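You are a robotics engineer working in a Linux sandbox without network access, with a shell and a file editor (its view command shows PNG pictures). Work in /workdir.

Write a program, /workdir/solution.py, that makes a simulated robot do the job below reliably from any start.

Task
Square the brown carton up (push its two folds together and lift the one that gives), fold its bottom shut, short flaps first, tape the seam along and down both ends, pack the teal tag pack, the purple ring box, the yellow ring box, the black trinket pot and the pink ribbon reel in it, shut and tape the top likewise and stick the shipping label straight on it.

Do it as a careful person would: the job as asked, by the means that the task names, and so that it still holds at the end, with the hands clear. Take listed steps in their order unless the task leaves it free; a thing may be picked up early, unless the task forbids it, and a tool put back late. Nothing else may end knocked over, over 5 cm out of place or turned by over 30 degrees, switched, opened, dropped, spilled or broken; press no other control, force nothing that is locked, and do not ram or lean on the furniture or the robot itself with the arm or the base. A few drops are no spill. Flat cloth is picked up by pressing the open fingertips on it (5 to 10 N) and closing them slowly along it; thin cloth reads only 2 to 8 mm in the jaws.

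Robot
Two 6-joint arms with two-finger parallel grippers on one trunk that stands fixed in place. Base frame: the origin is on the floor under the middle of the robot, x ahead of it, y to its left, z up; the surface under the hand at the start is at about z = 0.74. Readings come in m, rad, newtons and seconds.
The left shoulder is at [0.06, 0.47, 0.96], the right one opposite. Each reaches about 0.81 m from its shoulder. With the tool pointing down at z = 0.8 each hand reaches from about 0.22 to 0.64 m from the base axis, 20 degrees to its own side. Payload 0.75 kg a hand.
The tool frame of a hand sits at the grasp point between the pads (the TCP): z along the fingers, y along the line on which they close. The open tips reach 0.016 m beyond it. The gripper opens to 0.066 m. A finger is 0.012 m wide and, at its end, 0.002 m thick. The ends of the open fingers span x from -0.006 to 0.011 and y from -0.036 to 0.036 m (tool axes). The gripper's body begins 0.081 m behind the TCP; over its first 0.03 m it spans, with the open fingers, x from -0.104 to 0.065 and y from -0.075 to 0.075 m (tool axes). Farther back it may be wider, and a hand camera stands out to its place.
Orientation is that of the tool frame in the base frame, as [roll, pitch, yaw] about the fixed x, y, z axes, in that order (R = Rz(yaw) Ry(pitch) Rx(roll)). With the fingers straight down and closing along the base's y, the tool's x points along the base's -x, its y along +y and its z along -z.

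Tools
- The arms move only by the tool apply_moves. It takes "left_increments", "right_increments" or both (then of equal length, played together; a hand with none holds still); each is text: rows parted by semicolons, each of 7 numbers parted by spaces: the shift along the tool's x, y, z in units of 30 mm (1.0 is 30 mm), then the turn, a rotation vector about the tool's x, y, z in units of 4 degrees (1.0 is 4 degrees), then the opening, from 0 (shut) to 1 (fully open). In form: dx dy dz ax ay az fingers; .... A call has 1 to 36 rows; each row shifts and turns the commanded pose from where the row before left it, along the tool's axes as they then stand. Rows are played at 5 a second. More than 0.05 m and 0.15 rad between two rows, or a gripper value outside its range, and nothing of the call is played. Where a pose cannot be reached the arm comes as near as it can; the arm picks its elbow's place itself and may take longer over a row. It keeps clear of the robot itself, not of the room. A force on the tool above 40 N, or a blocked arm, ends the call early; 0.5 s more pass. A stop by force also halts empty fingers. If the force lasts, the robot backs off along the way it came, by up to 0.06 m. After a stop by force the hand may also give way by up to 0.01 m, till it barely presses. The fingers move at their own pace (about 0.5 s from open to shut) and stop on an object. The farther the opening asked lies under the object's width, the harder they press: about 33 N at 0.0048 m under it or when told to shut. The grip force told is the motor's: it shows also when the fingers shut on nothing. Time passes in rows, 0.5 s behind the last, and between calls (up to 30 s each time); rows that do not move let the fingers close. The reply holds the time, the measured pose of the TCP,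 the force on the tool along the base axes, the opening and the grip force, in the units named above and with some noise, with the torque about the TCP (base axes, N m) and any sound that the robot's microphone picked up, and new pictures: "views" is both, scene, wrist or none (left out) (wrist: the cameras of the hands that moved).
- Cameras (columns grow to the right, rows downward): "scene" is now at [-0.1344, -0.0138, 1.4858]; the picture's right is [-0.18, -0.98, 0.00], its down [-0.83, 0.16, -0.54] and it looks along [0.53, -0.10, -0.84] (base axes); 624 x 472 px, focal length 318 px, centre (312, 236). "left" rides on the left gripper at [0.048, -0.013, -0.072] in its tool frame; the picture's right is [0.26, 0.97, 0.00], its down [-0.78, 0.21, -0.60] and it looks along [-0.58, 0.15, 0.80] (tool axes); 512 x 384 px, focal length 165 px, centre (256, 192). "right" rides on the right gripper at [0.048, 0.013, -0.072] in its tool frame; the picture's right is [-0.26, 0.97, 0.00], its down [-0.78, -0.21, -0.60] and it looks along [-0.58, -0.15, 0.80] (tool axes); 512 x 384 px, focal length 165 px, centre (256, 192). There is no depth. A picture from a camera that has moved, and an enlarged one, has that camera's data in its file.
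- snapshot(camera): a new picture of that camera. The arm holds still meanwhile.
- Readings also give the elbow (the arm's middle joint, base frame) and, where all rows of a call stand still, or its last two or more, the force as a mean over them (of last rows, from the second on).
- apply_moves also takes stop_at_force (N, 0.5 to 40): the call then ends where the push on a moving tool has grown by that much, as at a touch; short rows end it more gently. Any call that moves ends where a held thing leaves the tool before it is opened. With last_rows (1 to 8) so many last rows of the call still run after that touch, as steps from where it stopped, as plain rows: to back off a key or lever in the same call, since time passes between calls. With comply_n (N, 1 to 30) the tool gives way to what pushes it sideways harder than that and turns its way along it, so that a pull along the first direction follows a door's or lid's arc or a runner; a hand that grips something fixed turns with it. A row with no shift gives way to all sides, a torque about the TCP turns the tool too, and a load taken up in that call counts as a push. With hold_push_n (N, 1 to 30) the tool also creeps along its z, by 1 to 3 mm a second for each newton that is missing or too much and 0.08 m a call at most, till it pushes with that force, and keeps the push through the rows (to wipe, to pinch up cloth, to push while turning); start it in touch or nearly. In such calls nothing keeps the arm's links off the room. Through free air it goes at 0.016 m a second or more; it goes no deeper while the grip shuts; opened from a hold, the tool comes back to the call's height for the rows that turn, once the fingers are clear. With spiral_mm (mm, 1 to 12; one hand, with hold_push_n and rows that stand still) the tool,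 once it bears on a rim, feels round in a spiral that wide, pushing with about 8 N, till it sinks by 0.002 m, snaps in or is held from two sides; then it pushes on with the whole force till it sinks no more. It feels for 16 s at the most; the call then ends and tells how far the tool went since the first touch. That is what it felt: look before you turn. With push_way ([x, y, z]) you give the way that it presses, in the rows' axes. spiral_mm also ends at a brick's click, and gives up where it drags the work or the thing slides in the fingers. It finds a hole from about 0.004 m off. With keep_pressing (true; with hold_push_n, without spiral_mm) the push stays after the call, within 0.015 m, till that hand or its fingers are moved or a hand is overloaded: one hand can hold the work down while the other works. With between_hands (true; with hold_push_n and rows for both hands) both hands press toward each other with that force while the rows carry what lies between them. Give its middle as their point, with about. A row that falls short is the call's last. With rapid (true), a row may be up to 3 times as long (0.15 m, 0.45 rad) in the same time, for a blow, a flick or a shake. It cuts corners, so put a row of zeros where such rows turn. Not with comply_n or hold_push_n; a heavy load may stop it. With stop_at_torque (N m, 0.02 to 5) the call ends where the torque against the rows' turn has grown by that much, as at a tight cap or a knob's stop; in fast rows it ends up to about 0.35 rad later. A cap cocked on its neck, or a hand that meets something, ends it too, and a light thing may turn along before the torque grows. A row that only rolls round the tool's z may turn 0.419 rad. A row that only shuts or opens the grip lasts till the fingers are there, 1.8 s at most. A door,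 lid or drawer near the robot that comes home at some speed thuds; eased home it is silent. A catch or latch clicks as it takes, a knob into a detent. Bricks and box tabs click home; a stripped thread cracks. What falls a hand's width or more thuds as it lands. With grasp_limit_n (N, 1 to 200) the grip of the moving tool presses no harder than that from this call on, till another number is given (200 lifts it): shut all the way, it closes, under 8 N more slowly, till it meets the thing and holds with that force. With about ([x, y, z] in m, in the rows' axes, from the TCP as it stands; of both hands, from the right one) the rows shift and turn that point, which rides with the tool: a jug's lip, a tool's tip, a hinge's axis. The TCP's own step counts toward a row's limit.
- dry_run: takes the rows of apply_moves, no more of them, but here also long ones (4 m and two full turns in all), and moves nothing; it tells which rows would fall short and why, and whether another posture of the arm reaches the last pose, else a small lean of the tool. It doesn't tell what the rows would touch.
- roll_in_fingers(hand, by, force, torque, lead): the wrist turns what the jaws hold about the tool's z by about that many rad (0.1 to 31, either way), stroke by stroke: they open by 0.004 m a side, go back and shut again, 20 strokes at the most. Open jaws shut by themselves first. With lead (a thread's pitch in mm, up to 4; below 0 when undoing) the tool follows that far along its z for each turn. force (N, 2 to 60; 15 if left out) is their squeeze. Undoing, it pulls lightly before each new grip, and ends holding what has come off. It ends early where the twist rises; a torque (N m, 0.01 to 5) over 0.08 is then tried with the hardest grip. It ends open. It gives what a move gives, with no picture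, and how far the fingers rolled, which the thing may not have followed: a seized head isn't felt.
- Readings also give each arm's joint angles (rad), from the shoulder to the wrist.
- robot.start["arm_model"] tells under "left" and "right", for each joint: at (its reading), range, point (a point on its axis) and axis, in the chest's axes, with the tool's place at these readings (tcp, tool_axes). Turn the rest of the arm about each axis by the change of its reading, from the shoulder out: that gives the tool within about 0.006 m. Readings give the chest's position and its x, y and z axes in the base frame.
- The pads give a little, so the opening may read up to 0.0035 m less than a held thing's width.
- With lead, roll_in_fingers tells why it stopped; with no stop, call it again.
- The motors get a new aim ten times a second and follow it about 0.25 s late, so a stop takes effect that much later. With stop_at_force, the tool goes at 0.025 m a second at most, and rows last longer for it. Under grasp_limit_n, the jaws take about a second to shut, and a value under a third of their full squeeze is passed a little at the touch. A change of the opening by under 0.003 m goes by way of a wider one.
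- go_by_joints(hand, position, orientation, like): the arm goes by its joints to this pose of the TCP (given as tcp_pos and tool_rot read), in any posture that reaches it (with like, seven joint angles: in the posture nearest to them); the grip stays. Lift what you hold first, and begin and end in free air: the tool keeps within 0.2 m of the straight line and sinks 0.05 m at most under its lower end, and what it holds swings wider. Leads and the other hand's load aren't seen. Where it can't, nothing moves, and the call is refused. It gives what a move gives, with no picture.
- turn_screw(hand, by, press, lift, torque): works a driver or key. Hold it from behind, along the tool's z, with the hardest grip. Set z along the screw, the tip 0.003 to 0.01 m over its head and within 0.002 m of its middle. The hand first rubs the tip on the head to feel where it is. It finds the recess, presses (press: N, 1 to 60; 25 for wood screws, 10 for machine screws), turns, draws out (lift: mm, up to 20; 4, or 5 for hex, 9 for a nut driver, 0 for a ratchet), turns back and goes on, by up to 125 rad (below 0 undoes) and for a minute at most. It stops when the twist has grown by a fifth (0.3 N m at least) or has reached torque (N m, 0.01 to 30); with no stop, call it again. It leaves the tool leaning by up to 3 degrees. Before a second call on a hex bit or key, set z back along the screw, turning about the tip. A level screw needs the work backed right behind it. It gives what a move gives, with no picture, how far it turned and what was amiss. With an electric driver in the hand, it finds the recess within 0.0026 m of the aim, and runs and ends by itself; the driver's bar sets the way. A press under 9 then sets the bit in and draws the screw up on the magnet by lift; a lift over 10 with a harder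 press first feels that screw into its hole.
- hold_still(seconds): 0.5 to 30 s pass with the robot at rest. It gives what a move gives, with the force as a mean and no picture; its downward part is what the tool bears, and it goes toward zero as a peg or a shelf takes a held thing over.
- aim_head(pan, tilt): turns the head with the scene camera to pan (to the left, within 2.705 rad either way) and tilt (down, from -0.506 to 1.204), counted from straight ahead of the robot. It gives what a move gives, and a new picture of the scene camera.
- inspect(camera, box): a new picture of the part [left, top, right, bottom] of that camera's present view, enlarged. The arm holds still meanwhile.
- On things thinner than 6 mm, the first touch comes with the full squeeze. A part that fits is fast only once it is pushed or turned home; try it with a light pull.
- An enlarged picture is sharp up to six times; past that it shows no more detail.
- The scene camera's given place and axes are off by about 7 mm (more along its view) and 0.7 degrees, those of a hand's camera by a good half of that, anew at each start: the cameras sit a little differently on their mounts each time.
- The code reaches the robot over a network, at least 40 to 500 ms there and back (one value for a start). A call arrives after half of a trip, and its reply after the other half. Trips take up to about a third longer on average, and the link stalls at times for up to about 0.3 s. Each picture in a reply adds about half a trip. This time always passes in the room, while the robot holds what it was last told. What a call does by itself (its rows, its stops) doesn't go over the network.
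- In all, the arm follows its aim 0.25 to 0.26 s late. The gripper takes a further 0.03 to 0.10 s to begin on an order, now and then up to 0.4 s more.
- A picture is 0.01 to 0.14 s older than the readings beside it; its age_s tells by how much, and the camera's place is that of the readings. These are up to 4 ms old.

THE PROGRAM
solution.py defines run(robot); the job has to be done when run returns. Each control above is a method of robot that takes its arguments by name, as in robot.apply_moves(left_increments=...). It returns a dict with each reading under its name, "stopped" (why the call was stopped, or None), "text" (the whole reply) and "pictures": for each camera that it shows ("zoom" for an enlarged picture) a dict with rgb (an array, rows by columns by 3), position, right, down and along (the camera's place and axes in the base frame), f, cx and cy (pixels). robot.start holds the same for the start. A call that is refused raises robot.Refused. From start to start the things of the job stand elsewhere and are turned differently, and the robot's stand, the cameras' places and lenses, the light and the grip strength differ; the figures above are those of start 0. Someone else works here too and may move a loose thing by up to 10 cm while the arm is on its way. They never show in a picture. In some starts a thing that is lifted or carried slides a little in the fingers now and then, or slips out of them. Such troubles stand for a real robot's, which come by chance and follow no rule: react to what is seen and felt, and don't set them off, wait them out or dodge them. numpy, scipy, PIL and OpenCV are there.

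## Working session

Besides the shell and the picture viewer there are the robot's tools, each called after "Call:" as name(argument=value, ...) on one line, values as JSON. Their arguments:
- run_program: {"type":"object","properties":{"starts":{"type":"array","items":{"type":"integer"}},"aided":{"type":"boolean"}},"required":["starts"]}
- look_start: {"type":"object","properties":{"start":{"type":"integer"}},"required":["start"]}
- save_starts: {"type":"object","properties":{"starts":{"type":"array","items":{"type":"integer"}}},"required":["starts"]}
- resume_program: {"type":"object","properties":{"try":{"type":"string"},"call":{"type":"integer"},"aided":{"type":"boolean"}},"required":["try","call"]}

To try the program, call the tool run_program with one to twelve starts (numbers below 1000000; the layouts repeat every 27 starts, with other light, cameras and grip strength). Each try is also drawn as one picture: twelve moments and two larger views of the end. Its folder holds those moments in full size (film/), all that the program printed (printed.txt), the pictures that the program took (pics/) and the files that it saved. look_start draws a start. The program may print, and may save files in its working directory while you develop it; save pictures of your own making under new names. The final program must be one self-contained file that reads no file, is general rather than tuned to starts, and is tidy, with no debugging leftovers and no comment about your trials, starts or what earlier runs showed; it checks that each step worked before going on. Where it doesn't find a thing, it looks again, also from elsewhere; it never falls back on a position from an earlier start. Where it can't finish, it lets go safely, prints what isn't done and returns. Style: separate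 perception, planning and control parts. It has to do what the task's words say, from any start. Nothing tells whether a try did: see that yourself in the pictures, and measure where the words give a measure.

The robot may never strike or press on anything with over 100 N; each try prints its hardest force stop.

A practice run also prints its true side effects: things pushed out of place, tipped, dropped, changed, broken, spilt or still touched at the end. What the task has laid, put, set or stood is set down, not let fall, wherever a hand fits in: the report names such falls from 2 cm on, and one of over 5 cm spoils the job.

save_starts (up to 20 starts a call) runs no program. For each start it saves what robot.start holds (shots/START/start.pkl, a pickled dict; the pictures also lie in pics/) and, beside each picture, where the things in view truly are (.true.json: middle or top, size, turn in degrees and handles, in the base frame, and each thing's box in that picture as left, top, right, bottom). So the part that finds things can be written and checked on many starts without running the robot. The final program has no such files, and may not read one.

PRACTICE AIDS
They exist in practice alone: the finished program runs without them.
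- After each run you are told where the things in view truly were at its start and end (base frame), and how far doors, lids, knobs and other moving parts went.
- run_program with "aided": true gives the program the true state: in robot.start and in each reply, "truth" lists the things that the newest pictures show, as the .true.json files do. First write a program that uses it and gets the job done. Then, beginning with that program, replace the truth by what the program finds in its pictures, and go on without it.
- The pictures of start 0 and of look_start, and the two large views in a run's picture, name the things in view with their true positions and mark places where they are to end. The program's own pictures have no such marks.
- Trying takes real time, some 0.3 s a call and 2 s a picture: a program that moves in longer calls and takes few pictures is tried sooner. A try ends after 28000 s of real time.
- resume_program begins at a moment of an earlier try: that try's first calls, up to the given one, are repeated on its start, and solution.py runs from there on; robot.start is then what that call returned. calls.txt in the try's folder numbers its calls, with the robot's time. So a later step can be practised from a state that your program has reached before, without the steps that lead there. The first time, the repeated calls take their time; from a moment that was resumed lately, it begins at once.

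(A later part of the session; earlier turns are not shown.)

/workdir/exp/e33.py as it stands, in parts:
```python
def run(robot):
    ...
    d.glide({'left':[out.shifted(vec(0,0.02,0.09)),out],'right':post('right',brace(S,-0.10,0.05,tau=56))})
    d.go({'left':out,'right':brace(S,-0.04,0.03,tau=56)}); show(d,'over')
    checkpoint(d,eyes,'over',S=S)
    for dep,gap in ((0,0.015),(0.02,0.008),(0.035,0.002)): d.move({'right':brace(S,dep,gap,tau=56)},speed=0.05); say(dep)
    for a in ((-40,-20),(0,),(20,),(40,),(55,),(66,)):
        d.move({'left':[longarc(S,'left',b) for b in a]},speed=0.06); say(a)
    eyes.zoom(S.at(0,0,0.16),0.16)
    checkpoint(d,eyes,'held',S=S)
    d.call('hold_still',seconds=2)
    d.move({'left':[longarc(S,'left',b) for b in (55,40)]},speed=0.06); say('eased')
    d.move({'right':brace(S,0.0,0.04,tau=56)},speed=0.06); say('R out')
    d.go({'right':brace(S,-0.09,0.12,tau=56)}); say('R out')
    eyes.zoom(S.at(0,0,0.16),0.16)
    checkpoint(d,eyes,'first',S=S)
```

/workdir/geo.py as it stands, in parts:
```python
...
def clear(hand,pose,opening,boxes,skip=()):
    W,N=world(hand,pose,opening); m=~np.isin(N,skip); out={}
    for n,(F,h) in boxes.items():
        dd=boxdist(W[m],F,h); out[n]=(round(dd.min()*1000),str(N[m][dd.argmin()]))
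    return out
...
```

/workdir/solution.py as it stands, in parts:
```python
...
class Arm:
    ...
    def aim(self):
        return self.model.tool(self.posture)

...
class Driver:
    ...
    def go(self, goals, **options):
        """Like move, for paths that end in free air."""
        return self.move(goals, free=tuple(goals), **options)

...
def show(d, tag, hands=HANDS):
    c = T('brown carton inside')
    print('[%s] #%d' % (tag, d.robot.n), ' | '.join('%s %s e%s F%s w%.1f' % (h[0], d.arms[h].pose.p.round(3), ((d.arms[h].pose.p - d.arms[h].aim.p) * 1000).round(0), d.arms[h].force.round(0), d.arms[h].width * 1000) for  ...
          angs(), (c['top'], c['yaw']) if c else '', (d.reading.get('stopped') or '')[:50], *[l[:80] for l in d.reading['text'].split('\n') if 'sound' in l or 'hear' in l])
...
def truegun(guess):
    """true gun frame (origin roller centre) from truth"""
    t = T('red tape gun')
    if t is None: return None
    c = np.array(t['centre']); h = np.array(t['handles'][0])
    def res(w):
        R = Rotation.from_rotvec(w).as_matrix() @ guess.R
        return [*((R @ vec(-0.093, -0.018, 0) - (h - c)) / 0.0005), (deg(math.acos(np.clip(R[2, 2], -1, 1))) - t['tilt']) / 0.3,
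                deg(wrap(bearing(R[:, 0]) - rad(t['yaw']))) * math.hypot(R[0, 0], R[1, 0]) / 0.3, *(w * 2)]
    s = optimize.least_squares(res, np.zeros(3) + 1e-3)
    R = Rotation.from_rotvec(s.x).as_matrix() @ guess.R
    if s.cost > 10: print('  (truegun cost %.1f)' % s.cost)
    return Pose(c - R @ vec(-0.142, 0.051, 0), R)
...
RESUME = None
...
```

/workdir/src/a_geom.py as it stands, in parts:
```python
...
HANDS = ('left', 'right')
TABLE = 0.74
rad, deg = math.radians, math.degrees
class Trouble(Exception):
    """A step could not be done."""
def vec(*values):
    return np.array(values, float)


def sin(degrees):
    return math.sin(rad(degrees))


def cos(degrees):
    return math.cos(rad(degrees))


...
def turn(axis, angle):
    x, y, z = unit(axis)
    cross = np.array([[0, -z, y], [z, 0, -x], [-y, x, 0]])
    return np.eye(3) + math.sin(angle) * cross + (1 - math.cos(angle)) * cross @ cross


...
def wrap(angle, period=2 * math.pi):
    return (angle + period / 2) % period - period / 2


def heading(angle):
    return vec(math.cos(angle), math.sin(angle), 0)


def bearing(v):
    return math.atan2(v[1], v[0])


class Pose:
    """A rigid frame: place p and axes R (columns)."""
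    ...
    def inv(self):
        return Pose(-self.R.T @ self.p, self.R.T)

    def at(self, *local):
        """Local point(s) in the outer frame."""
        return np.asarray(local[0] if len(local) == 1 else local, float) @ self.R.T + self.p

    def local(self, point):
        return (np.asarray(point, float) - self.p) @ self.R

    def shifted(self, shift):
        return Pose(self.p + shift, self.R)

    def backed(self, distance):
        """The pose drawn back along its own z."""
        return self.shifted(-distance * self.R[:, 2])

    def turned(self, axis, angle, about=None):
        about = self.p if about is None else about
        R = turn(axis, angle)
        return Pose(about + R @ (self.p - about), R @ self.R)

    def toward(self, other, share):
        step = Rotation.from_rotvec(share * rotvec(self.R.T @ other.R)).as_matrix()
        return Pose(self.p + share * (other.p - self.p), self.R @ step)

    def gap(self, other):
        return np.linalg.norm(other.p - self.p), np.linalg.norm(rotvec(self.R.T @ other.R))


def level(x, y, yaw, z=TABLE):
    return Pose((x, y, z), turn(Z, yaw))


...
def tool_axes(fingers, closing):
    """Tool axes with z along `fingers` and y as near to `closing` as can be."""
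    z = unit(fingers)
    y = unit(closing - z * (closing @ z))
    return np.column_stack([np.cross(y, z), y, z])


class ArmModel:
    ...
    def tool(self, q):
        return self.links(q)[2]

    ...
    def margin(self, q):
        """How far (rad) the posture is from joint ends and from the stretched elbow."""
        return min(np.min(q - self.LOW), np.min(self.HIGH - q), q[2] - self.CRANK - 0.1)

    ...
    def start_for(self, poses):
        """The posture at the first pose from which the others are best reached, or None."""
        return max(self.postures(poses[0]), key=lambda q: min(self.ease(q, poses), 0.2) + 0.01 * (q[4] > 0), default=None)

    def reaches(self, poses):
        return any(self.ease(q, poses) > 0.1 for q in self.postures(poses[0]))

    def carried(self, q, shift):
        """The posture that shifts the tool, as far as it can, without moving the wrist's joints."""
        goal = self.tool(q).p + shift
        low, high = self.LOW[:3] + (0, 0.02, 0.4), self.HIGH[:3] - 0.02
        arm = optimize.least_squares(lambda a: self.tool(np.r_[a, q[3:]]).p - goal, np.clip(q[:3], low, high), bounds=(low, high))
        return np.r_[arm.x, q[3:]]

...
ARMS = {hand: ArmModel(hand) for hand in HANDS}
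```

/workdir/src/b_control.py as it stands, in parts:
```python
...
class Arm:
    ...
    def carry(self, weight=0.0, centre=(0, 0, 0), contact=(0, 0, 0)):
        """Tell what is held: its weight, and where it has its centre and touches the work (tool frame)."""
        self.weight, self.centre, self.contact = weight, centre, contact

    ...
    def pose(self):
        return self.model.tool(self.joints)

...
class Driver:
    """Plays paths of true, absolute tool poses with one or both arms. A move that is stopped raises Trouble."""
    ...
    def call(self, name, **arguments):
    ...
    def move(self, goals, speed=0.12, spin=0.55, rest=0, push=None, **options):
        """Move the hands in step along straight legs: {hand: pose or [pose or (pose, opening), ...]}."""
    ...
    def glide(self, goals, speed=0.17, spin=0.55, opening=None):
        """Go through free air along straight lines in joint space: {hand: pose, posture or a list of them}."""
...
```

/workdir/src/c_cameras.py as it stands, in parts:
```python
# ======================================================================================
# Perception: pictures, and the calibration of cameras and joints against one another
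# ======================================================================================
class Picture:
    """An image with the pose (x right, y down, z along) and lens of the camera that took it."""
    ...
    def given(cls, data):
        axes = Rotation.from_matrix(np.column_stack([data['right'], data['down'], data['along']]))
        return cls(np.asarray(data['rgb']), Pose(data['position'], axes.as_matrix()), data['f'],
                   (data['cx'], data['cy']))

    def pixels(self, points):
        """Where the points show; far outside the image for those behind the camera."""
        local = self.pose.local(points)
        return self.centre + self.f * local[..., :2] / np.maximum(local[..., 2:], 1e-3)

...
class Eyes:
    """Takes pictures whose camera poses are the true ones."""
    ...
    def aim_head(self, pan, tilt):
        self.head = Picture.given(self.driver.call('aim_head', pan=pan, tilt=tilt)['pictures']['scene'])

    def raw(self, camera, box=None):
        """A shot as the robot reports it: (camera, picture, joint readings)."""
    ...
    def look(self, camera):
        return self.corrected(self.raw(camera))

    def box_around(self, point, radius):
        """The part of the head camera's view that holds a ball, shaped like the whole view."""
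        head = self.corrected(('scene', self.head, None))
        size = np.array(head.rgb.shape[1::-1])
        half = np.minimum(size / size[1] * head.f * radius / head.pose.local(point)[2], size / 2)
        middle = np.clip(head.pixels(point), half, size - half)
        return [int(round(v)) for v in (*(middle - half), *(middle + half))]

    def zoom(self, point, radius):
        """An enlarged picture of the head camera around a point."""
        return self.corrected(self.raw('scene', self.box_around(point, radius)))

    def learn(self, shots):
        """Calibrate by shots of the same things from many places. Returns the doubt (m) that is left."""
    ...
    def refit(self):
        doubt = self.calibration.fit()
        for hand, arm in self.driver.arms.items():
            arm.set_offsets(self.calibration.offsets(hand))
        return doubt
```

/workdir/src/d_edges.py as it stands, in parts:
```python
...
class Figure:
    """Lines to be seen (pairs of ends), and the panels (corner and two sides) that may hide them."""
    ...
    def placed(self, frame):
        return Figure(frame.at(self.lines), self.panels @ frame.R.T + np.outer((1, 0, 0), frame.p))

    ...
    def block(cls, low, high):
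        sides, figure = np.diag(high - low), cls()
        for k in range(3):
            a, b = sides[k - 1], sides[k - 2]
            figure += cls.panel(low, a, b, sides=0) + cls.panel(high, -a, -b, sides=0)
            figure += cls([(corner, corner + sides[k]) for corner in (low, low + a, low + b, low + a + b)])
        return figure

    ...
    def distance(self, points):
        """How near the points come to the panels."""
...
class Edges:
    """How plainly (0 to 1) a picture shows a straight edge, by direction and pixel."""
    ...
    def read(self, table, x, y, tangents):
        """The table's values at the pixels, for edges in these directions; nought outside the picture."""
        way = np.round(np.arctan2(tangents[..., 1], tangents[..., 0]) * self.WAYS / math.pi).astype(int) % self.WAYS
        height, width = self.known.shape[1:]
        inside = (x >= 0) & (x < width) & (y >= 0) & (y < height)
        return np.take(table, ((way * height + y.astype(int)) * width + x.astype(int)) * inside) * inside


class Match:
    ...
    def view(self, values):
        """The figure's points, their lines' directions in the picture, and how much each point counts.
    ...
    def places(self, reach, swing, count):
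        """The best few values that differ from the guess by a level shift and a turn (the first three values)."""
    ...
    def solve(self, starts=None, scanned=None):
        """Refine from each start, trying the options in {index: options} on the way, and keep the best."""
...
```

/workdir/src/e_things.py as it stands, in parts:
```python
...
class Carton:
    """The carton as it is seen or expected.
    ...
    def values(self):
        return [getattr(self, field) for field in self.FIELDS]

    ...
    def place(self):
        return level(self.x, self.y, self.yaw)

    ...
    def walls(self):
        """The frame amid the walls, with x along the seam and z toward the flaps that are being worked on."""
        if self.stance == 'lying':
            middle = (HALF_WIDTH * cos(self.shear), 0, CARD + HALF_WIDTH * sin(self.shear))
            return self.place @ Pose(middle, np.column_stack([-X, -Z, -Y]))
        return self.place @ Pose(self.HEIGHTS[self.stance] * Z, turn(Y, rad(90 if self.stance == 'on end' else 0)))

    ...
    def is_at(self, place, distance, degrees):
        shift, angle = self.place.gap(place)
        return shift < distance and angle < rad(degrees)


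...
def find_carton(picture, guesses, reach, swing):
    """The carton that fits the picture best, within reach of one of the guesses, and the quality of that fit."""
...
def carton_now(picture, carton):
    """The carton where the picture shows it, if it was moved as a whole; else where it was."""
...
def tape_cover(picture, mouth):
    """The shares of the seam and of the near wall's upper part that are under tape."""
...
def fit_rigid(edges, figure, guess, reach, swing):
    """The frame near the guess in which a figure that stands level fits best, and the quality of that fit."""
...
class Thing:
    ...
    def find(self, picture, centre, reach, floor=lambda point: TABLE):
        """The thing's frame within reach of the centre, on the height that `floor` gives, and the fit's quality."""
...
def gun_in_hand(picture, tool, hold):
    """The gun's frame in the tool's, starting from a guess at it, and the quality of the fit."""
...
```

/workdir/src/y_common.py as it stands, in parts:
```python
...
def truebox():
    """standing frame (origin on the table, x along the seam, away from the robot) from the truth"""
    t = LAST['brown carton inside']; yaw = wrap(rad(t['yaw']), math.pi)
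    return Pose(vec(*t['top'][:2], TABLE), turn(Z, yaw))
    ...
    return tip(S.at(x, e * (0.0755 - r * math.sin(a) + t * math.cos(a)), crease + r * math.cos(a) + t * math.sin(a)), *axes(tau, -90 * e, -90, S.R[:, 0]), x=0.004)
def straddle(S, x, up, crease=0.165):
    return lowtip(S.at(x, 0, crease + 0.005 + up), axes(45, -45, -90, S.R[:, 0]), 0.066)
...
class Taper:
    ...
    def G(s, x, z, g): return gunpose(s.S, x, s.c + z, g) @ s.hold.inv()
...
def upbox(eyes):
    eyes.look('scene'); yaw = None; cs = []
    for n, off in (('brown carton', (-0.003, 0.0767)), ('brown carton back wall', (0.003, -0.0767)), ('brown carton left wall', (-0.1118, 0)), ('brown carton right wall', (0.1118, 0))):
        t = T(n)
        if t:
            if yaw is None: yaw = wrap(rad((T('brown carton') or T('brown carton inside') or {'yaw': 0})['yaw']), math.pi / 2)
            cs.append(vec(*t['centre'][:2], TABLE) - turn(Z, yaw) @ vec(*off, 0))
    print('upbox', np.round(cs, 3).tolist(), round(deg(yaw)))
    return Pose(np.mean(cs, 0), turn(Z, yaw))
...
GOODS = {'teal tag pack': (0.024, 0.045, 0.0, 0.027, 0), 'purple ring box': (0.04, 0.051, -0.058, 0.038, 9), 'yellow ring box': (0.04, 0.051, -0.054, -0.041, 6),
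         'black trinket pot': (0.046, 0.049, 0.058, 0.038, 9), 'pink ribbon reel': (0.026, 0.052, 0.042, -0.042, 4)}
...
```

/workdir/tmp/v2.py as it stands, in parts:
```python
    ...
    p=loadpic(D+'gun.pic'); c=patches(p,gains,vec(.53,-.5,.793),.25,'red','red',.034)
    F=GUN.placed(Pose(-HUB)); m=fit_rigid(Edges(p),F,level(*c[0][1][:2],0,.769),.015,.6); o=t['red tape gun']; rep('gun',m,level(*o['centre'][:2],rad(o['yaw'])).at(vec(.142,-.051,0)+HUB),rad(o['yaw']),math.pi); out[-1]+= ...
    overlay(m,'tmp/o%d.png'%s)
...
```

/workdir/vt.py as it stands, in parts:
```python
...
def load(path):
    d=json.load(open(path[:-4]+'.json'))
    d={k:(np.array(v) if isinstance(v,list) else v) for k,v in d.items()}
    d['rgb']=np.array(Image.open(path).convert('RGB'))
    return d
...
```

```bash
cd /workdir && mv src/y_common.py old/ && cat > src/m_plan.py <<'E'
# ======================================================================================
# Planning: where the hands have to be (angles in degrees)
# ======================================================================================

SIDE = {'left': 1, 'right': -1}
TIP = 0.016  # from the TCP to the finger tips
MIRROR = {'right': vec(1, 1, 1, 1, 1, 1), 'left': vec(-1, 1, 1, -1, 1, -1)}
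PARKED = vec(-0.25, -0.70, 2.25, 0, 1.5, -0.25)
SURVEY = [vec(0.70, 0.30, 1.55, 0.0, 1.05, 0.15), vec(0.90, 0.35, 1.60, -0.83, 1.40, -0.05),
          vec(1.28, 0.08, 1.95, -0.80, 1.35, 0.72), vec(1.33, -0.10, 2.10, -0.90, 1.12, 2.30),
          vec(0.55, -0.22, 2.36, -0.80, 0.45, 0.90), vec(-0.07, -0.62, 2.44, 0.78, 1.10, -0.30)]


def leaning(lean, toward, roll):
    """Tool axes with the fingers leaning from straight down toward a bearing; unrolled, they close in that plane."""
    way = heading(rad(toward))
    fingers = way * sin(lean) - Z * cos(lean)
    return tool_axes(fingers, turn(fingers, rad(roll)) @ (way * cos(lean) + Z * sin(lean)))


def tip_at(point, axes, x=0.0025, y=0.0):
    """The tool pose that puts the spot (x, y) of the finger tips at the point."""
    return Pose(point - axes @ vec(x, y, TIP), axes)


def lowest_at(point, axes, opening=SHUT):
    """The tool pose that puts the lowest edge of the finger tips at the point."""
    return Pose(point - axes @ lowest_spot(axes, opening), axes)


def lowest_spot(axes, opening=SHUT):
    corners = np.array([(x, side * (opening / 2 + 0.002), TIP) for x in (-0.006, 0.008) for side in (-1, 1)])
    heights = corners @ axes[2]
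    return corners[heights < heights.min() + 0.001].mean(0)


class Places:
    """Where the work is done: clear of the board on the left, yet in reach of the left hand."""

    def __init__(self, board):
        edge = min(board.at(BOARD_HALF * (a, b, 0))[1] for a in (-1, 1) for b in (-1, 1))
        self.flat = level(0.445, min(-0.06, edge - 0.145), rad(-90))
        self.closing = level(0.365, min(-0.10, edge - 0.097), 0)
        self.shearing = self.closing.shifted(0.045 * X)
        self.relays = [level(x, min(-0.02, edge - 0.05), 0) for x in (0.32, 0.39)]
        self.packing = level(0.365, self.relays[0].p[1] - 0.2, 0)


# ---- The lying carton. `sheet` is its place: x toward the right fold, y toward the top flaps. ----

DRAG_SPOTS = {'left': vec(-0.06, 0, 0.0085), 'right': vec(0.11, 0, 0.012)}  # on its upper face


def drag_pose(sheet, hand, lean, up=0.0):
    return lowest_at(sheet.at(DRAG_SPOTS[hand]) + up * Z, leaning(lean, -60 * SIDE[hand], -90 * (hand == 'left')))


def drag_leans(start, goal):
    """For each hand that can drag the carton from the start to the goal, the least lean with which it can."""
    leans = {}
    for hand, options in (('left', (28, 36, 44)), ('right', (15, 25, 35))):
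        for lean in reversed(options):
            if ARMS[hand].reaches([drag_pose(sheet, hand, lean, up) for sheet in (start, goal) for up in (0.12, 0)]):
                leans[hand] = lean
    return leans


def wall_pin(sheet, x, up):
    """The left hand on the upper left wall."""
    return sheet @ lowest_at(vec(x, 0.015, 0.009 + up), leaning(42, 18, -90), 0.04)


def flap_scoop(sheet, radius, angle=0, up=0.0, x=0.015):
    """The right hand's lower finger under the upper left flap, on an arc about its crease."""
    return sheet @ tip_at(vec(x, -0.045 - radius * cos(angle), 0.006 + radius * sin(angle) + up), leaning(45, 102, 0), y=-OPEN / 2)


def flap_pin(sheet, y, up):
    """The left hand on the lower flap, under the bent one."""
    return sheet @ lowest_at(vec(-0.04, y, 0.003 + up), leaning(40, 60, -90))


def fold_scoop(sheet, radius, angle=0, up=0.0, lean=None):
    """The right hand's lower finger under the right fold, on an arc about the crease that it hinges on."""
    axes = leaning(min(55, 32 + angle / 2) if lean is None else lean, 180, 0)
    return sheet @ tip_at(vec(0.11 + radius * cos(angle), -0.04, 0.003 + radius * sin(angle) + up), axes, y=-OPEN / 2)


def left_fold_push(sheet, gap, up=0.0):
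    return sheet @ lowest_at(vec(-0.112 - gap, 0, 0.002 + up), leaning(35, 0, -90), OPEN)


def right_fold_push(sheet, shear, gap=0.0):
    """The right hand's fingers against the right fold, reaching a little below it."""
    axes = leaning(max(0, 10 - shear / 6), 180, 90)
    fold = vec(0.113 + 2 * HALF_WIDTH * cos(shear) + gap, 0, 0.005 + 2 * HALF_WIDTH * sin(shear))
    return sheet @ Pose(fold - axes @ vec(0.0144, 0, -0.002), axes)


def tipped(carton, tilt):
    """The mouth of the lying carton when it's tilted up about its far edge."""
    return carton.mouth.turned(carton.place.R[:, 0], -rad(tilt), carton.place.at(0, 0.12, 0))


def raising(carton, place):
    """The mouth's frames on the way from lying to standing at the place."""
    frames, start = [], carton.walls.p
    for share in np.linspace(0.2, 1, 5):
        mouth = tipped(carton, 15 + 75 * share).turned(Z, wrap(place.yaw - carton.walls.yaw) * math.sin(1.2 * share) / math.sin(1.2))
        middle = start + (place.p - start) * vec(share, share ** 3, 0) - 0.02 * math.sin(math.pi * share) * Y
        frames.append(mouth.shifted((middle - mouth.at(-MOUTH.p)) * (1, 1, 0) + 0.008 * Z))
    return frames


# ---- The standing carton. `mouth` is its frame amid the upper creases. ----

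def flap_grip(carton, hand, splay, lean=None):
    """The hand pinching its side's long flap, which is splayed outward; the fingers lean as much or as given."""
    side = SIDE[hand]
    slant, along = (0, 0) if hand == 'right' else (0, -0.04) if carton.stance == 'upright' else (18, -0.02)
    flap, back = (vec(0, side * sin(angle), cos(angle)) for angle in (splay, splay if lean is None else lean))
    crease = side * (HALF_WIDTH * heading(rad(carton.shear)) + CARD / 2 * Y) + along * X
    return carton.mouth @ Pose(crease + 0.046 * flap, tool_axes(X * sin(slant) - back * cos(slant), np.cross(back, X)))


def short_flap_push(mouth, hand, angle, face, lean, out=0.0, up=0.0):
    """Shut finger tips on the near (left hand) or the far short flap; face is 1 for its outside, -1 for its inside."""
    end = -SIDE[hand]
    spot = vec(end * (0.111 + out - 0.055 * sin(angle) + face * 0.005 * cos(angle)), 0,
               up + 0.055 * cos(angle) + face * 0.005 * sin(angle))
    return mouth @ tip_at(spot, tool_axes(vec(0, end * sin(lean), -cos(lean)), -end * X), x=0.001)


def long_flap_push(mouth, hand, angle, out=0.0, up=0.0):
    """Open finger tips on the outside of the hand's long flap."""
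    side = SIDE[hand]
    spot = vec(0, side * (0.0755 + out - 0.058 * sin(angle) + 0.004 * cos(angle)), up + 0.058 * cos(angle) + 0.004 * sin(angle))
    return mouth @ tip_at(spot, leaning(np.interp(angle, (55, 90), (70, 52)), -90 * side, -90), x=0.004)


def wedge(mouth, up):
    """The right hand between the edges of the short flaps, in the half that the left flap doesn't cover."""
    return mouth @ tip_at(vec(0, -0.035, up), leaning(10, 90, 90))


def straddle(mouth, up):
    """The left hand with a finger on each long flap, near the robot's end."""
    return mouth @ lowest_at(vec(-0.075, 0, 0.005 + up), leaning(45, -45, -90), OPEN)


def top_pin(mouth, up):
    """The left hand on the left flap, beside the tape."""
    return mouth @ lowest_at(vec(0.05, 0.045, 0.004 + up), leaning(58, -90, -90), OPEN)


def clasp(middle, hand, pitch, gap=0.0, lean=60):
    """Open finger tips on a long wall, turned about the line through both hands."""
    side = SIDE[hand]
    return middle @ tip_at(side * (0.0785 + gap) * Y, leaning(lean, -90 * side, -90), x=0.008).turned(Y, rad(pitch), 0 * Z)


# ---- The tape gun ----

GUN_GRIP = Pose((-0.183, 0.033, -0.007), tool_axes(vec(cos(58), 0, -sin(58)), Y))
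GUN_HELD = Pose((-0.182, 0.033, -0.005), tool_axes(vec(cos(55.3), 0, -sin(55.3)), Y))  # the grip once the gun hangs in it
GUN_WEIGHT, GUN_CENTRE = 5.0, vec(-0.125, 0.045, 0)
TAPE_TOP, TAPE_WALL = 0.0155, 0.1245  # where the roller's axis runs, from the mouth


def gun_pose(mouth, x, z, lean):
    """The gun over the seam with its roller at (x, z), its handle leaning from upright toward the robot."""
    forward, axis = vec(sin(lean), 0, -cos(lean)), -Y
    return mouth @ Pose((x, 0, z), np.column_stack([forward, np.cross(axis, forward), axis]))


def leaning_spot(mouth, hold):
    """Where on the seam the gun can be leant back by bending the wrist straight through, with no swing of its rolls."""
    def least_bend(x):
        postures = [ARMS['right'].solve(gun_pose(mouth, x, TAPE_TOP, lean) @ hold.inv()) for lean in range(20, 56)]
        return min(1 if q is None else abs(q[4]) for q in postures)

    return min(np.arange(-0.09, 0.031, 0.005), key=least_bend)


# ---- The goods ----

# In the carton: x, y, and the tilt toward the end wall that keeps the gripper's body inside.
SLOTS = {'teal tag pack': (0.0, 0.027, 0), 'purple ring box': (-0.058, 0.038, 9), 'yellow ring box': (-0.054, -0.041, 6),
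         'black trinket pot': (0.058, 0.038, 9), 'pink ribbon reel': (0.042, -0.042, 4)}
BASE_PLATE = Figure.block(vec(-0.3, -1, 0.5), vec(0.178, 1, 0.833))


def hand_outline(opening):
    """Points on the fingers, the rail and the two cameras, in the tool's frame."""
    fingers = [(x * (0.008 + 0.021 * t), side * (opening / 2 + thick * (0.002 + 0.024 * t)), TIP - 0.068 * t)
               for t in np.linspace(0, 1, 8) for x in (-1, 0, 1) for side in (-1, 1) for thick in (0, 1)]
    blocks = (((-0.025, 0.025), (-0.076, 0.076), (-0.1, -0.075)), ((-0.12, -0.07), (-0.021, 0.021), (-0.135, -0.093)),
              ((0.04, 0.062), (-0.022, 0.022), (-0.097, -0.072)))
    lattices = [np.meshgrid(*(np.linspace(low, high, 2 + int((high - low) / 0.014)) for low, high in block)) for block in blocks]
    return np.concatenate([fingers, *(np.stack(lattice, -1).reshape(-1, 3) for lattice in lattices)])


def nip(frame, good, lean):
    """The hand on a good, leaning toward the frame's y, with the big camera on the upper side."""
    return frame @ tip_at((good.height - 0.016) * Z, leaning(abs(lean), math.copysign(90, lean), -90), x=0.001)


def best_pick(hand, good, frame, leans, onward, obstacles):
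    """The roomiest grip on the good from which the hand can go on along onward(lean): (grip, those poses), or None."""
    outline, options = hand_outline(OPEN), []
    for lean in leans:
        for angle in good.turns:
            grip = nip(frame.turned(Z, rad(angle)), good, lean)
            poses = [grip.backed(0.09), grip.backed(0.04), grip]
            for after in onward(lean):
                if ARMS[hand].reaches(poses) and ARMS[hand].reaches(after):
                    points = np.concatenate([pose.at(outline) for pose in (*poses, after[-1])])
                    room = min(obstacles.distance(points), points[:, 2].min() - TABLE + 0.005)
                    swing = grip.gap(after[-1])[1]
                    options += [(min(room, 0.014) - 0.0001 * abs(lean) - 0.002 * swing, grip, after)] * bool(room > 0.006)
    return max(options, key=lambda option: option[0])[1:] if options else None


def way_into(carton, good, lean):
    """The right hand's poses from over the carton down to the good's slot in it."""
    x, y, tilt = SLOTS[good.name]
    slot = carton.place @ Pose((x, y, 0.011 + 0.025 * sin(tilt)), turn(Y, -np.sign(x) * rad(tilt)))
    rise = carton.place.R @ vec(-0.2 * np.sign(x), -0.08 * np.sign(y), 1)
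    return [nip(slot, good, lean).shifted(up * rise) for up in (0.18, 0.06, 0.03, 0)]


E
cat > src/p_job.py <<'E'
# ======================================================================================
# The job
# ======================================================================================

def both(pose, hands=HANDS):
    return {hand: pose(hand) for hand in hands}


class Job:
    """Each step looks at the work and says whether it is done; if not, it takes the next action toward that."""

    def __init__(self, robot):
        self.driver = Driver(robot)
        self.eyes = Eyes(self.driver)
        self.carton = Carton('lying', 0.42, -0.12, rad(-90), 2)
        self.goods = {}  # by name, the frames of those that are not yet packed
        self.board = self.label = self.gun = self.places = None
        self.hold = None  # the gun's frame in the right hand's, while it is held
        self.taped = False

    def steps(self):
        packing = [('pack the ' + good.name, lambda good=good: self.pack(good), 8) for good in GOODS]
        return [('calibrate the cameras', self.calibrate, 3), ('find the things', self.survey, 2),
                ('square the carton up', self.square_up, 16), ('shut and tape the bottom', self.seal, 10),
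                ('turn the carton over', self.turn_over, 7), ('open the top', self.open_top, 7), *packing,
                ('shut and tape the top', self.seal, 10), ('stick the label on', self.stick_label, 4)]

    def persist(self, step, rounds):
        for _ in range(rounds):
            try:
                self.mark()  # DEV
                if step():
                    return True
            except Trouble as trouble:
                print('Trying again, as %s.' % trouble)
                self.withdraw()
        return False

    # ---- Getting out of the way, and looking ----

    def park(self, hands=HANDS):
        self.driver.glide(both(lambda hand: PARKED * MIRROR[hand], hands))

    def clear_off(self, hands=HANDS):
        """Draw the hands back along their fingers, lift them over the work and park them."""
        def way(hand):
            arm = self.driver.arms[hand]
            if np.abs(arm.posture - PARKED * MIRROR[hand]).max() < 0.1:
                return [arm.posture]
            back = arm.model.carried(arm.posture, -0.05 * arm.aim.R[:, 2])
            return [back, arm.model.carried(back, max(0, 1.02 - arm.model.tool(back).p[2]) * Z), PARKED * MIRROR[hand]]

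        self.driver.glide(both(way, hands))

    def withdraw(self):
        """Let go of everything and park."""
        for _ in range(3):
            try:
                if self.hold is not None:
                    self.clear_off(['left'])
                    self.put_gun_back()
                for hand, arm in self.driver.arms.items():
                    if arm.opening < 0.03:
                        self.driver.grip(hand, min(OPEN, max(0.035, arm.width + 0.012)))
                return self.clear_off()
            except Trouble as trouble:
                print('Withdrawing again, as %s.' % trouble)

    def views(self, point, radius, hands=HANDS):
        """Pictures of a place: as things stand, then with the free hands out of the way, then from those hands."""
        yield self.eyes.zoom(point, radius)
        if hands:
            self.clear_off(hands)
        yield self.eyes.zoom(point, radius + 0.05)
        for hand in hands:
            self.driver.glide({hand: SURVEY[2 if SIDE[hand] * point[1] < 0.3 else 0] * MIRROR[hand]})
            picture = self.eyes.look(hand)
            self.park([hand])
            yield picture

    def see(self, thing, centre, reach, hands=HANDS):
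        floor = self.floor if isinstance(thing, Good) else lambda point: TABLE
        for picture in self.views(vec(*centre[:2], TABLE + thing.height), reach + 0.06, hands):
            frame, quality = thing.find(picture, centre, reach, floor)
            if quality > 0.4:
                return frame
        raise Trouble('the %s is not to be seen' % thing.name)

    def floor(self, point):
        on_board = self.board is None or np.all(np.abs(self.board.local(point)[:2]) < BOARD_HALF[:2])
        return TABLE + BOARD_HEIGHT * on_board

    def see_carton(self, *others):
        """Look for the carton as it is expected, then farther around and also as the others."""
        expected = self.carton
        found, quality = find_carton(self.eyes.zoom(expected.mouth.p, 0.2), [expected], 0.03, rad(10))
        if quality < 0.48:
            for picture in self.views(expected.walls.p, 0.3):
                found, quality = find_carton(picture, [expected, *others], 0.16, rad(45))
                if quality > 0.4:
                    found, quality = max((found, quality), find_carton(self.eyes.zoom(found.mouth.p, 0.2), [found], 0.01, 0.05),
                                         key=lambda result: result[1])
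                if quality > 0.45:
                    break
            else:
                raise Trouble('the carton is not to be seen')
        self.carton = found
        self.told(found, quality)  # DEV
        return found

    def confirm_carton(self):
        """With the hands about to touch the carton, make sure that it's still where it was seen."""
        now = carton_now(self.eyes.zoom(self.carton.mouth.p, 0.27), self.carton)
        if not now.is_at(self.carton.place, 0.012, 5):
            self.carton = now
            raise Trouble('the carton is no longer where it was seen')

    def calibrate(self):
        self.eyes.aim_head(-0.12, 0.88)
        shots = []
        for posture in SURVEY:
            self.driver.glide(both(lambda hand: posture * MIRROR[hand]))
            self.driver.call('hold_still', seconds=0.5)
            shots += [self.eyes.raw(hand) for hand in HANDS]
        self.park()
        for point, radius in (((0.7, -0.1, 0.87), 0.17), ((0.47, 0.17, 0.77), 0.17), ((0.45, -0.3, 0.76), 0.22)):
            shots.append(self.eyes.raw('scene', self.eyes.box_around(vec(*point), radius)))
        return self.eyes.learn(shots) < 0.012

    def survey(self):
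        self.goods = {good.name: self.see(good, vec(0.42, 0.16, 0), 0.18) for good in GOODS}
        middle = np.mean([frame.p for frame in self.goods.values()], 0)
        for picture in self.views(middle, 0.2):
            board, quality = fit_rigid(Edges(picture), BOARD, level(*middle[:2], 0), 0.05, math.pi / 2)
            if quality > 0.45:
                self.board, self.places = board, Places(board)
                self.label = self.see(LABEL, vec(0.62, 0.15, 0), 0.16)
                self.gun = self.see(GUN, vec(0.5, -0.5, 0), 0.2)
                return True
        raise Trouble('the board is not to be seen')

    # ---- Squaring the carton up ----

    def square_up(self):
        other = Carton('upended', *self.places.shearing.p[:2], 0, 35) if self.carton.stance == 'lying' else \
            Carton('lying', 0, 0, 0, 30).at(self.places.flat)
        carton = self.see_carton(other)
        if carton.stance == 'upended':
            if abs(carton.shear - 90) < 7:
                return True
            self.pinch()
            self.shear()
        elif carton.shear > 23:
            self.stand_up()
            self.see_carton()
            self.pinch(['left'])
            self.shear()
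        elif carton.shear > 9 and carton.is_at(self.places.flat, 0.05, 20):
            self.squeeze()
        elif not carton.is_at(self.places.flat, 0.02, 8) or not self.eyes.calibration.touches:
            self.drag()
        elif carton.far > -13:
            self.bend_flap()
        else:
            self.lift_fold()
        return False

    def drag(self):
        """Slide the flat carton to the work place under the finger tips; their height on it refines the calibration."""
        d, start, goal = self.driver, self.carton.place, self.places.flat
        leans = drag_leans(start, goal)
        if 'right' not in leans:
            raise Trouble('the carton is out of reach')
        if 'left' not in leans:
            goal = start.shifted(goal.at(DRAG_SPOTS['right']) - start.at(DRAG_SPOTS['right']))

        def tips(sheet, up=0.0):
            return both(lambda hand: drag_pose(sheet, hand, leans[hand], up), leans)

        d.glide({hand: [tips(start, 0.12)[hand], tips(start, 0.04)[hand]] for hand in leans}, opening=SHUT)
        self.confirm_carton()
        press = both(lambda hand: -9 * Z)
        d.go(tips(start, 0.012), speed=0.08)
        d.move(tips(start), speed=0.05)
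        d.move(tips(start), push=press)
        d.move(tips(goal), push=press, speed=0.05, rest=1)
        touches = both(lambda hand: (d.arms[hand].read_joints, lowest_spot(d.arms[hand].pose.R), goal.at(DRAG_SPOTS[hand])[2]), leans)
        print('  touch', {h: round(1000 * (d.arms[h].pose.at(t[1])[2] - t[2]), 1) for h, t in touches.items()}, leans)  # DEV
        d.go(tips(goal, 0.05))
        self.carton = self.carton.at(goal)
        self.eyes.calibration.touches.update(touches)
        self.eyes.refit()

    def bend_flap(self):
        """Bend the upper left flap up, so that the one under it can be held down."""
        d, sheet = self.driver, self.carton.place
        d.glide({'left': [wall_pin(sheet, -0.03, 0.11), wall_pin(sheet, -0.01, 0.04)],
                 'right': [flap_scoop(sheet, 0.09, up=0.11, x=0.1), flap_scoop(sheet, 0.09, up=0.054)]},
                opening={'left': 0.04, 'right': OPEN})
        self.confirm_carton()
        d.go({'left': wall_pin(sheet, -0.01, 0.016), 'right': flap_scoop(sheet, 0.09, up=0.014)}, speed=0.08)
        d.go({'right': flap_scoop(sheet, 0.09)}, speed=0.04)
        d.move({'left': wall_pin(sheet, -0.01, 0)}, speed=0.05)
        d.move({'left': wall_pin(sheet, -0.01, 0)}, push={'left': -14 * Z})
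        d.move({'right': flap_scoop(sheet, 0.071)}, speed=0.04)
        for radius, angles in ((0.07, (10, 20, 30, 40, 25, 8)), (0.06, (8, 25, 45, 60, 45))):
            d.move({'right': [flap_scoop(sheet, radius, angle) for angle in angles]}, speed=0.05)
        d.move({'right': [flap_scoop(sheet, 0.065, 25), flap_scoop(sheet, 0.1, 10)]}, speed=0.05)
        d.go({'left': wall_pin(sheet, -0.04, 0.11), 'right': flap_scoop(sheet, 0.095, up=0.1, x=0.2)})
        self.carton = self.carton.but(far=-20)

    def lift_fold(self):
        """Hold the lower layer down and lift the right fold, which gives, out of the dead flat."""
        d, sheet = self.driver, self.carton.place
        d.glide({'left': [flap_pin(sheet, -0.135, 0.12), flap_pin(sheet, -0.135, 0.05)],
                 'right': [fold_scoop(sheet, 0.16, up=0.12), fold_scoop(sheet, 0.162, up=0.05)]},
                opening={'left': SHUT, 'right': OPEN})
        self.confirm_carton()
        d.go({'left': flap_pin(sheet, -0.135, 0.012), 'right': fold_scoop(sheet, 0.162, up=0.012)}, speed=0.06)
        d.go({'left': flap_pin(sheet, -0.128, 0.004), 'right': fold_scoop(sheet, 0.162)}, speed=0.04)
        d.move({'left': [flap_pin(sheet, -0.11, 0.004), flap_pin(sheet, -0.11, 0)]}, speed=0.04)
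        d.move({'left': flap_pin(sheet, -0.11, 0)}, push={'left': -16 * Z})
        d.move({'right': fold_scoop(sheet, 0.145)}, speed=0.04)
        for radius, angles in ((0.145, (5, 10, 20, 30, 20, 10, 3)), (0.135, (3, 20, 35, 50, 35, 20))):
            d.move({'right': [fold_scoop(sheet, radius, angle) for angle in angles]}, speed=0.05)
        d.move({'right': [fold_scoop(sheet, 0.14, 8), fold_scoop(sheet, 0.17, up=0.027, lean=35)]}, speed=0.06)
        d.go({'left': [flap_pin(sheet, -0.14, 0.012), flap_pin(sheet, -0.14, 0.1)], 'right': fold_scoop(sheet, 0.19, up=0.09, lean=10)})
        self.carton = self.carton.but(shear=16)

    def squeeze(self):
        """Push the two folds together until the carton is square, and let it spring back."""
        d, sheet, rest = self.driver, self.carton.place, self.carton.shear
        d.glide({'left': [left_fold_push(sheet, 0.013, 0.12), left_fold_push(sheet, 0.013, 0.05)],
                 'right': right_fold_push(sheet, rest, 0.015).shifted(0.05 * Z)}, opening=OPEN)
        self.confirm_carton()
        d.go({'left': left_fold_push(sheet, 0.01, 0.001), 'right': right_fold_push(sheet, rest, 0.012)}, speed=0.05)
        for force, shears in ((3, [rest]), (5, [rest + 5, 30, 45]), (2, [60, 75, 84] + [84] * 8), (0, [75, 60, 45, 30])):
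            d.move({'left': left_fold_push(sheet, 0), 'right': [right_fold_push(sheet, shear) for shear in shears]},
                   speed=0.06, push=both(lambda hand: SIDE[hand] * force * sheet.R[:, 0]))
        aside = right_fold_push(sheet, 30, 0.02)
        d.go({'left': [left_fold_push(sheet, 0.013, 0.008), left_fold_push(sheet, 0.018, 0.15)], 'right': [aside, aside.shifted(0.08 * Z)]})
        self.carton = self.carton.but(shear=31)

    def stand_up(self):
        """Take the lying carton by its upper long flap and stand it on its top flaps. The hand keeps its hold."""
        d, carton = self.driver, self.carton
        grip = flap_grip(carton, 'right', 0, 33).shifted(0.002 * Z)
        before = grip.shifted(0.004 * Z - 0.037 * carton.place.R[:, 1])
        d.glide({'left': PARKED * MIRROR['left'], 'right': before.shifted(0.07 * Z)}, opening=0.05)
        self.confirm_carton()
        d.go({'right': before})
        d.go({'right': grip}, speed=0.05)
        spot = carton.mouth.local(grip.p)
        d.move({'right': [(Pose(tipped(carton, tilt).at(spot), grip.R), opening)
                          for tilt, opening in ((4, 0.03), (9, 0.016), (14, 0.007), (16, SHUT))]}, speed=0.08, rest=2)
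        self.check_pinch(['right'])
        held = carton.mouth.inv() @ flap_grip(carton, 'right', 3)
        path = [mouth @ held for mouth in raising(carton, self.places.shearing)]
        d.move({'right': path}, speed=0.1)
        self.carton = Carton('upended', 0, 0, 0, carton.shear + 4, far=carton.far).at(self.places.shearing)
        d.move({'right': path[-1].shifted(-0.007 * Z)}, speed=0.05)

    def pinch(self, hands=HANDS):
        """Take hold of the standing carton's long flaps."""
        d, carton = self.driver, self.carton
        rests = both(lambda hand: -getattr(carton, hand))

        def way(hand, lean):
            grip = flap_grip(carton, hand, rests[hand] + 4, lean)
            out = carton.mouth.R @ vec(0, SIDE[hand] * sin(rests[hand]), cos(rests[hand]))
            return [grip.shifted(0.06 * out + 0.04 * Z + 0.04 * SIDE[hand] * Y), grip.shifted(0.055 * out), grip.shifted(0.04 * out), grip]

        def least_lean(hand):
            leans = max(28, rests[hand] + 3) + vec(0, 8, 16, 24)
            return next((lean for lean in leans if ARMS[hand].reaches(way(hand, lean))), leans[-1])

        leans = both(least_lean)
        ways = both(lambda hand: way(hand, leans[hand]), hands)
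        d.glide({hand: poses[:2] for hand, poses in ways.items()}, opening=0.05)
        self.confirm_carton()
        d.go({hand: poses[2] for hand, poses in ways.items()})
        d.go({hand: poses[3] for hand, poses in ways.items()}, speed=0.06)

        def closing(hand):
            splays = np.interp((0.4, 0.68, 0.92, 1), (0, 1), (rests[hand], leans[hand] - 3))
            if hand not in hands:
                return [flap_grip(carton, hand, splay) for splay in splays]
            return [(flap_grip(carton, hand, splay, leans[hand]), opening) for splay, opening in zip(splays, (0.03, 0.015, 0.006, SHUT))]

        d.move(both(closing), rest=2)
        self.check_pinch(HANDS)
        self.carton = carton.but(left=3 - leans['left'], right=3 - leans['right'])

    def check_pinch(self, hands):
        print('  pinch', [round(self.driver.arms[hand].width * 1000, 1) for hand in hands])  # DEV
        if not all(0.0008 < self.driver.arms[hand].width < 0.008 for hand in hands):
            raise Trouble('a flap is not in the fingers')

    def shape(self, *stages, up=0.004, **options):
        """With both long flaps pinched, take the carton through the given stages, a little off the table."""
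        self.driver.move(both(lambda hand: [flap_grip(stage, hand, -getattr(stage, hand)).shifted(up * Z) for stage in stages]), **options)
        self.carton = stages[-1]

    def shear(self):
        """Shear the pinched carton well past square, as it springs back, and bring it to the closing place."""
        carton = self.carton.but(left=-25, right=-25).at(self.places.shearing)
        peak = 152 if carton.shear < 90 else 70
        self.shape(*(carton.but(shear=shear) for shear in np.linspace(carton.shear, peak, 8)), speed=0.05, rest=12)
        self.shape(*(carton.but(shear=shear) for shear in np.linspace(peak, 90, 5)), speed=0.05)
        self.splay(self.places.closing)

    def splay(self, place, left=72, right=102):
        """Bend the pinched long flaps outward, so that they stay out of the way, and leave the carton at the place."""
        start, up = self.carton, 0.09 if self.carton.stance == 'upright' else 0.004
        self.shape(start, up=up, speed=0.08)
        self.shape(start.at(self.places.closing), up=up, speed=0.06)
        self.shape(*(self.carton.but(left=start.left - share * (left + start.left), right=start.right - share * (right + start.right))
                     for share in np.linspace(0.2, 1, 5)), up=up, rest=12)
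        eased = self.carton.but(left=-0.53 * left - 2, right=-0.53 * right - 4)
        self.shape(eased.but(left=(eased.left - left) / 2, right=(eased.right - right) / 2), eased, up=up)
        self.set_down(place, min(up, 0.03))

    def set_down(self, place, up):
        """Carry the pinched carton to the place and let go."""
        d, carton = self.driver, self.carton.at(place)
        self.shape(carton, up=up, speed=0.1)
        self.shape(carton, up=0.001, speed=0.06)
        d.move(both(lambda hand: (d.arms[hand].aim, 0.04)), rest=2)
        d.go(both(lambda hand: d.arms[hand].aim.backed(0.06)))

    # ---- Shutting and taping ----

    def seal(self):
        carton = self.see_carton()
        if self.taped and min(carton.left, carton.right) > 80:
            self.taped = False
            shares = tape_cover(self.eyes.zoom(carton.walls.p, 0.13), carton.mouth)
            print('  cover', shares)  # DEV
            if min(shares) > 0.9:
                return True
            print('The tape has gaps; taping again.')
        if max(carton.left, carton.right) < 20:
            if carton.left > -15 or carton.right > -35:
                self.pinch()
                self.splay(self.places.closing)
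                return False
            if not carton.is_at(self.places.closing, 0.025, 8):
                self.pinch()
                self.set_down(self.places.closing, 0.006)
                return False
            if min(carton.near, carton.far) < 52:
                self.crease_short_flaps()
                return False
        self.fold()
        self.take_gun()
        self.tape()
        self.put_gun_back()
        return False

    def crease_short_flaps(self):
        """Fold the short flaps far in, so that they stay half shut."""
        d, mouth = self.driver, self.carton.mouth
        starts = {'left': min(0, self.carton.near), 'right': min(0, self.carton.far)}

        def push(hand, angle, out=0.0, up=0.0):
            return short_flap_push(mouth, hand, angle, 1, np.interp(angle, (70, 135), (23, 15)), out, up)

        d.glide(both(lambda hand: push(hand, starts[hand], 0.028, 0.06)), opening=SHUT)
        self.confirm_carton()
        d.go(both(lambda hand: push(hand, starts[hand], 0.028)))
        d.move(both(lambda hand: [push(hand, angle) for angle in (starts[hand], 0, 20, 40, 60, 80, 100, 115, 127)]), speed=0.08, rest=15)
        d.move(both(lambda hand: [push(hand, angle) for angle in (105, 85, 65, 45)]), speed=0.08)
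        d.go(both(lambda hand: push(hand, 20, up=0.055)))
        self.carton = self.carton.but(near=62, far=62)

    def fold(self):
        """Shut the short flaps, then the long ones, and leave the left hand holding them down."""
        d, carton, mouth = self.driver, self.carton, self.carton.mouth
        starts = both(lambda hand: min(55, getattr(carton, hand) - 12))
        outside = both(lambda hand: [long_flap_push(mouth, hand, starts[hand], 0.04, 0.09), long_flap_push(mouth, hand, starts[hand], 0.03)])

        def close(hand, force):
            d.move({hand: [long_flap_push(mouth, hand, angle) for angle in np.linspace(starts[hand], 82, 8)]}, speed=0.06)
            d.move({hand: long_flap_push(mouth, hand, 90)}, speed=0.06, push={hand: -force * Z})
            self.show('closed', [hand])  # DEV
            if d.arms[hand].lag > 0.015:
                raise Trouble('the %s flap does not go down' % hand)

        if carton.left < 35:
            d.glide({'left': outside['left'], 'right': [wedge(mouth, 0.11), wedge(mouth, 0.06)]}, opening=OPEN)
            self.confirm_carton()
            d.go({'left': outside['left'][1], 'right': wedge(mouth, 0.035)})
            d.move({'right': (wedge(mouth, -0.003), 0.06)}, speed=0.04)
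            for up, opening in ((-0.005, 0.06), (-0.016, 0.053), (-0.028, 0.047)):
                d.move({'right': (wedge(mouth, up), opening)}, speed=0.03, rest=1, push={'right': -8 * Z})
            self.show('wedged', ['right'])  # DEV
            close('left', 14)
            d.grip('right', 0.02)
            d.go({'right': wedge(mouth, 0.08)})
        else:
            d.glide({'left': outside['left']}, opening=OPEN)
            self.confirm_carton()
            close('left', 14)
        self.carton = carton.but(left=90, near=95, far=95)
        d.glide({'right': outside['right']}, opening=OPEN)
        d.go({'right': outside['right'][1]})
        close('right', 12)
        self.carton = self.carton.but(right=90)
        d.go({'left': [long_flap_push(mouth, 'left', 70), long_flap_push(mouth, 'left', 45),
                       long_flap_push(mouth, 'left', 35, up=0.03), straddle(mouth, 0.06)]})
        d.move({'left': straddle(mouth, 0)}, speed=0.06)
        d.move({'left': straddle(mouth, 0)}, push={'left': -22 * Z})
        d.go({'right': long_flap_push(mouth, 'right', 90, 0.05, 0.06)})
        self.park(['right'])
        carton, quality = find_carton(self.eyes.zoom(mouth.p, 0.17), [self.carton], 0.03, rad(12))
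        self.told(carton, quality)  # DEV
        if quality < 0.4 or min(carton.left, carton.right) < 78:
            raise Trouble('the long flaps are not seen to be shut')
        self.carton = carton

    def gun_posture(self):
        grip = self.gun @ GUN_LYING @ GUN_GRIP
        postures = [q for q in ARMS['right'].postures(grip) if ARMS['right'].margin(q) > 0]
        if not postures:
            raise Trouble('the tape gun is out of reach')
        return min(postures, key=lambda q: abs(q[3]))

    def take_gun(self):
        """Pick the gun up by its handle, with the wrist stiff as it's nearly straight, and see how it sits in the hand."""
        d, model = self.driver, ARMS['right']
        self.gun = self.see(GUN, self.gun.p, 0.12, ['right'])
        for _ in range(4):
            q = self.gun_posture()
            d.glide({'right': [model.carried(q, vec(-0.02, 0, 0.13)), model.carried(q, vec(-0.01, 0, 0.05))]}, opening=OPEN)
            now, quality = GUN.find(self.eyes.look('right'), self.gun.p, 0.12)
            if quality < 0.4 or now.gap(self.gun)[0] < 0.012 and now.gap(self.gun)[1] < rad(8):
                d.glide({'right': q}, speed=0.06)
                if 0.018 < d.grip('right', SHUT) < 0.027:
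                    break
                d.grip('right', OPEN)
            self.clear_off(['right'])
            self.gun = self.see(GUN, self.gun.p, 0.12, ['right'])
        else:
            raise Trouble('the tape gun cannot be gripped')
        self.hold = GUN_HELD.inv()
        d.right.carry(GUN_WEIGHT, self.hold.at(GUN_CENTRE), self.hold.p)
        d.glide({'right': [model.carried(q, 0.05 * Z), model.carried(q, 0.15 * Z)]}, speed=0.08)
        shown = gun_pose(self.carton.place, 0.03, 0.23, 15).shifted(-0.2 * Y)
        d.glide({'right': shown @ self.hold.inv()})
        hold, quality = gun_in_hand(self.eyes.zoom(shown.at(-0.1, 0.03, 0), 0.2), d.right.pose, self.hold)
        self.told_gun(hold, quality)  # DEV
        if quality < 0.3 or not 0.018 < d.right.width < 0.027:
            raise Trouble('the tape gun does not sit right in the hand')
        self.hold = hold

    def roll(self, x, z, lean, press=(0, 0), speed=0.03, **options):
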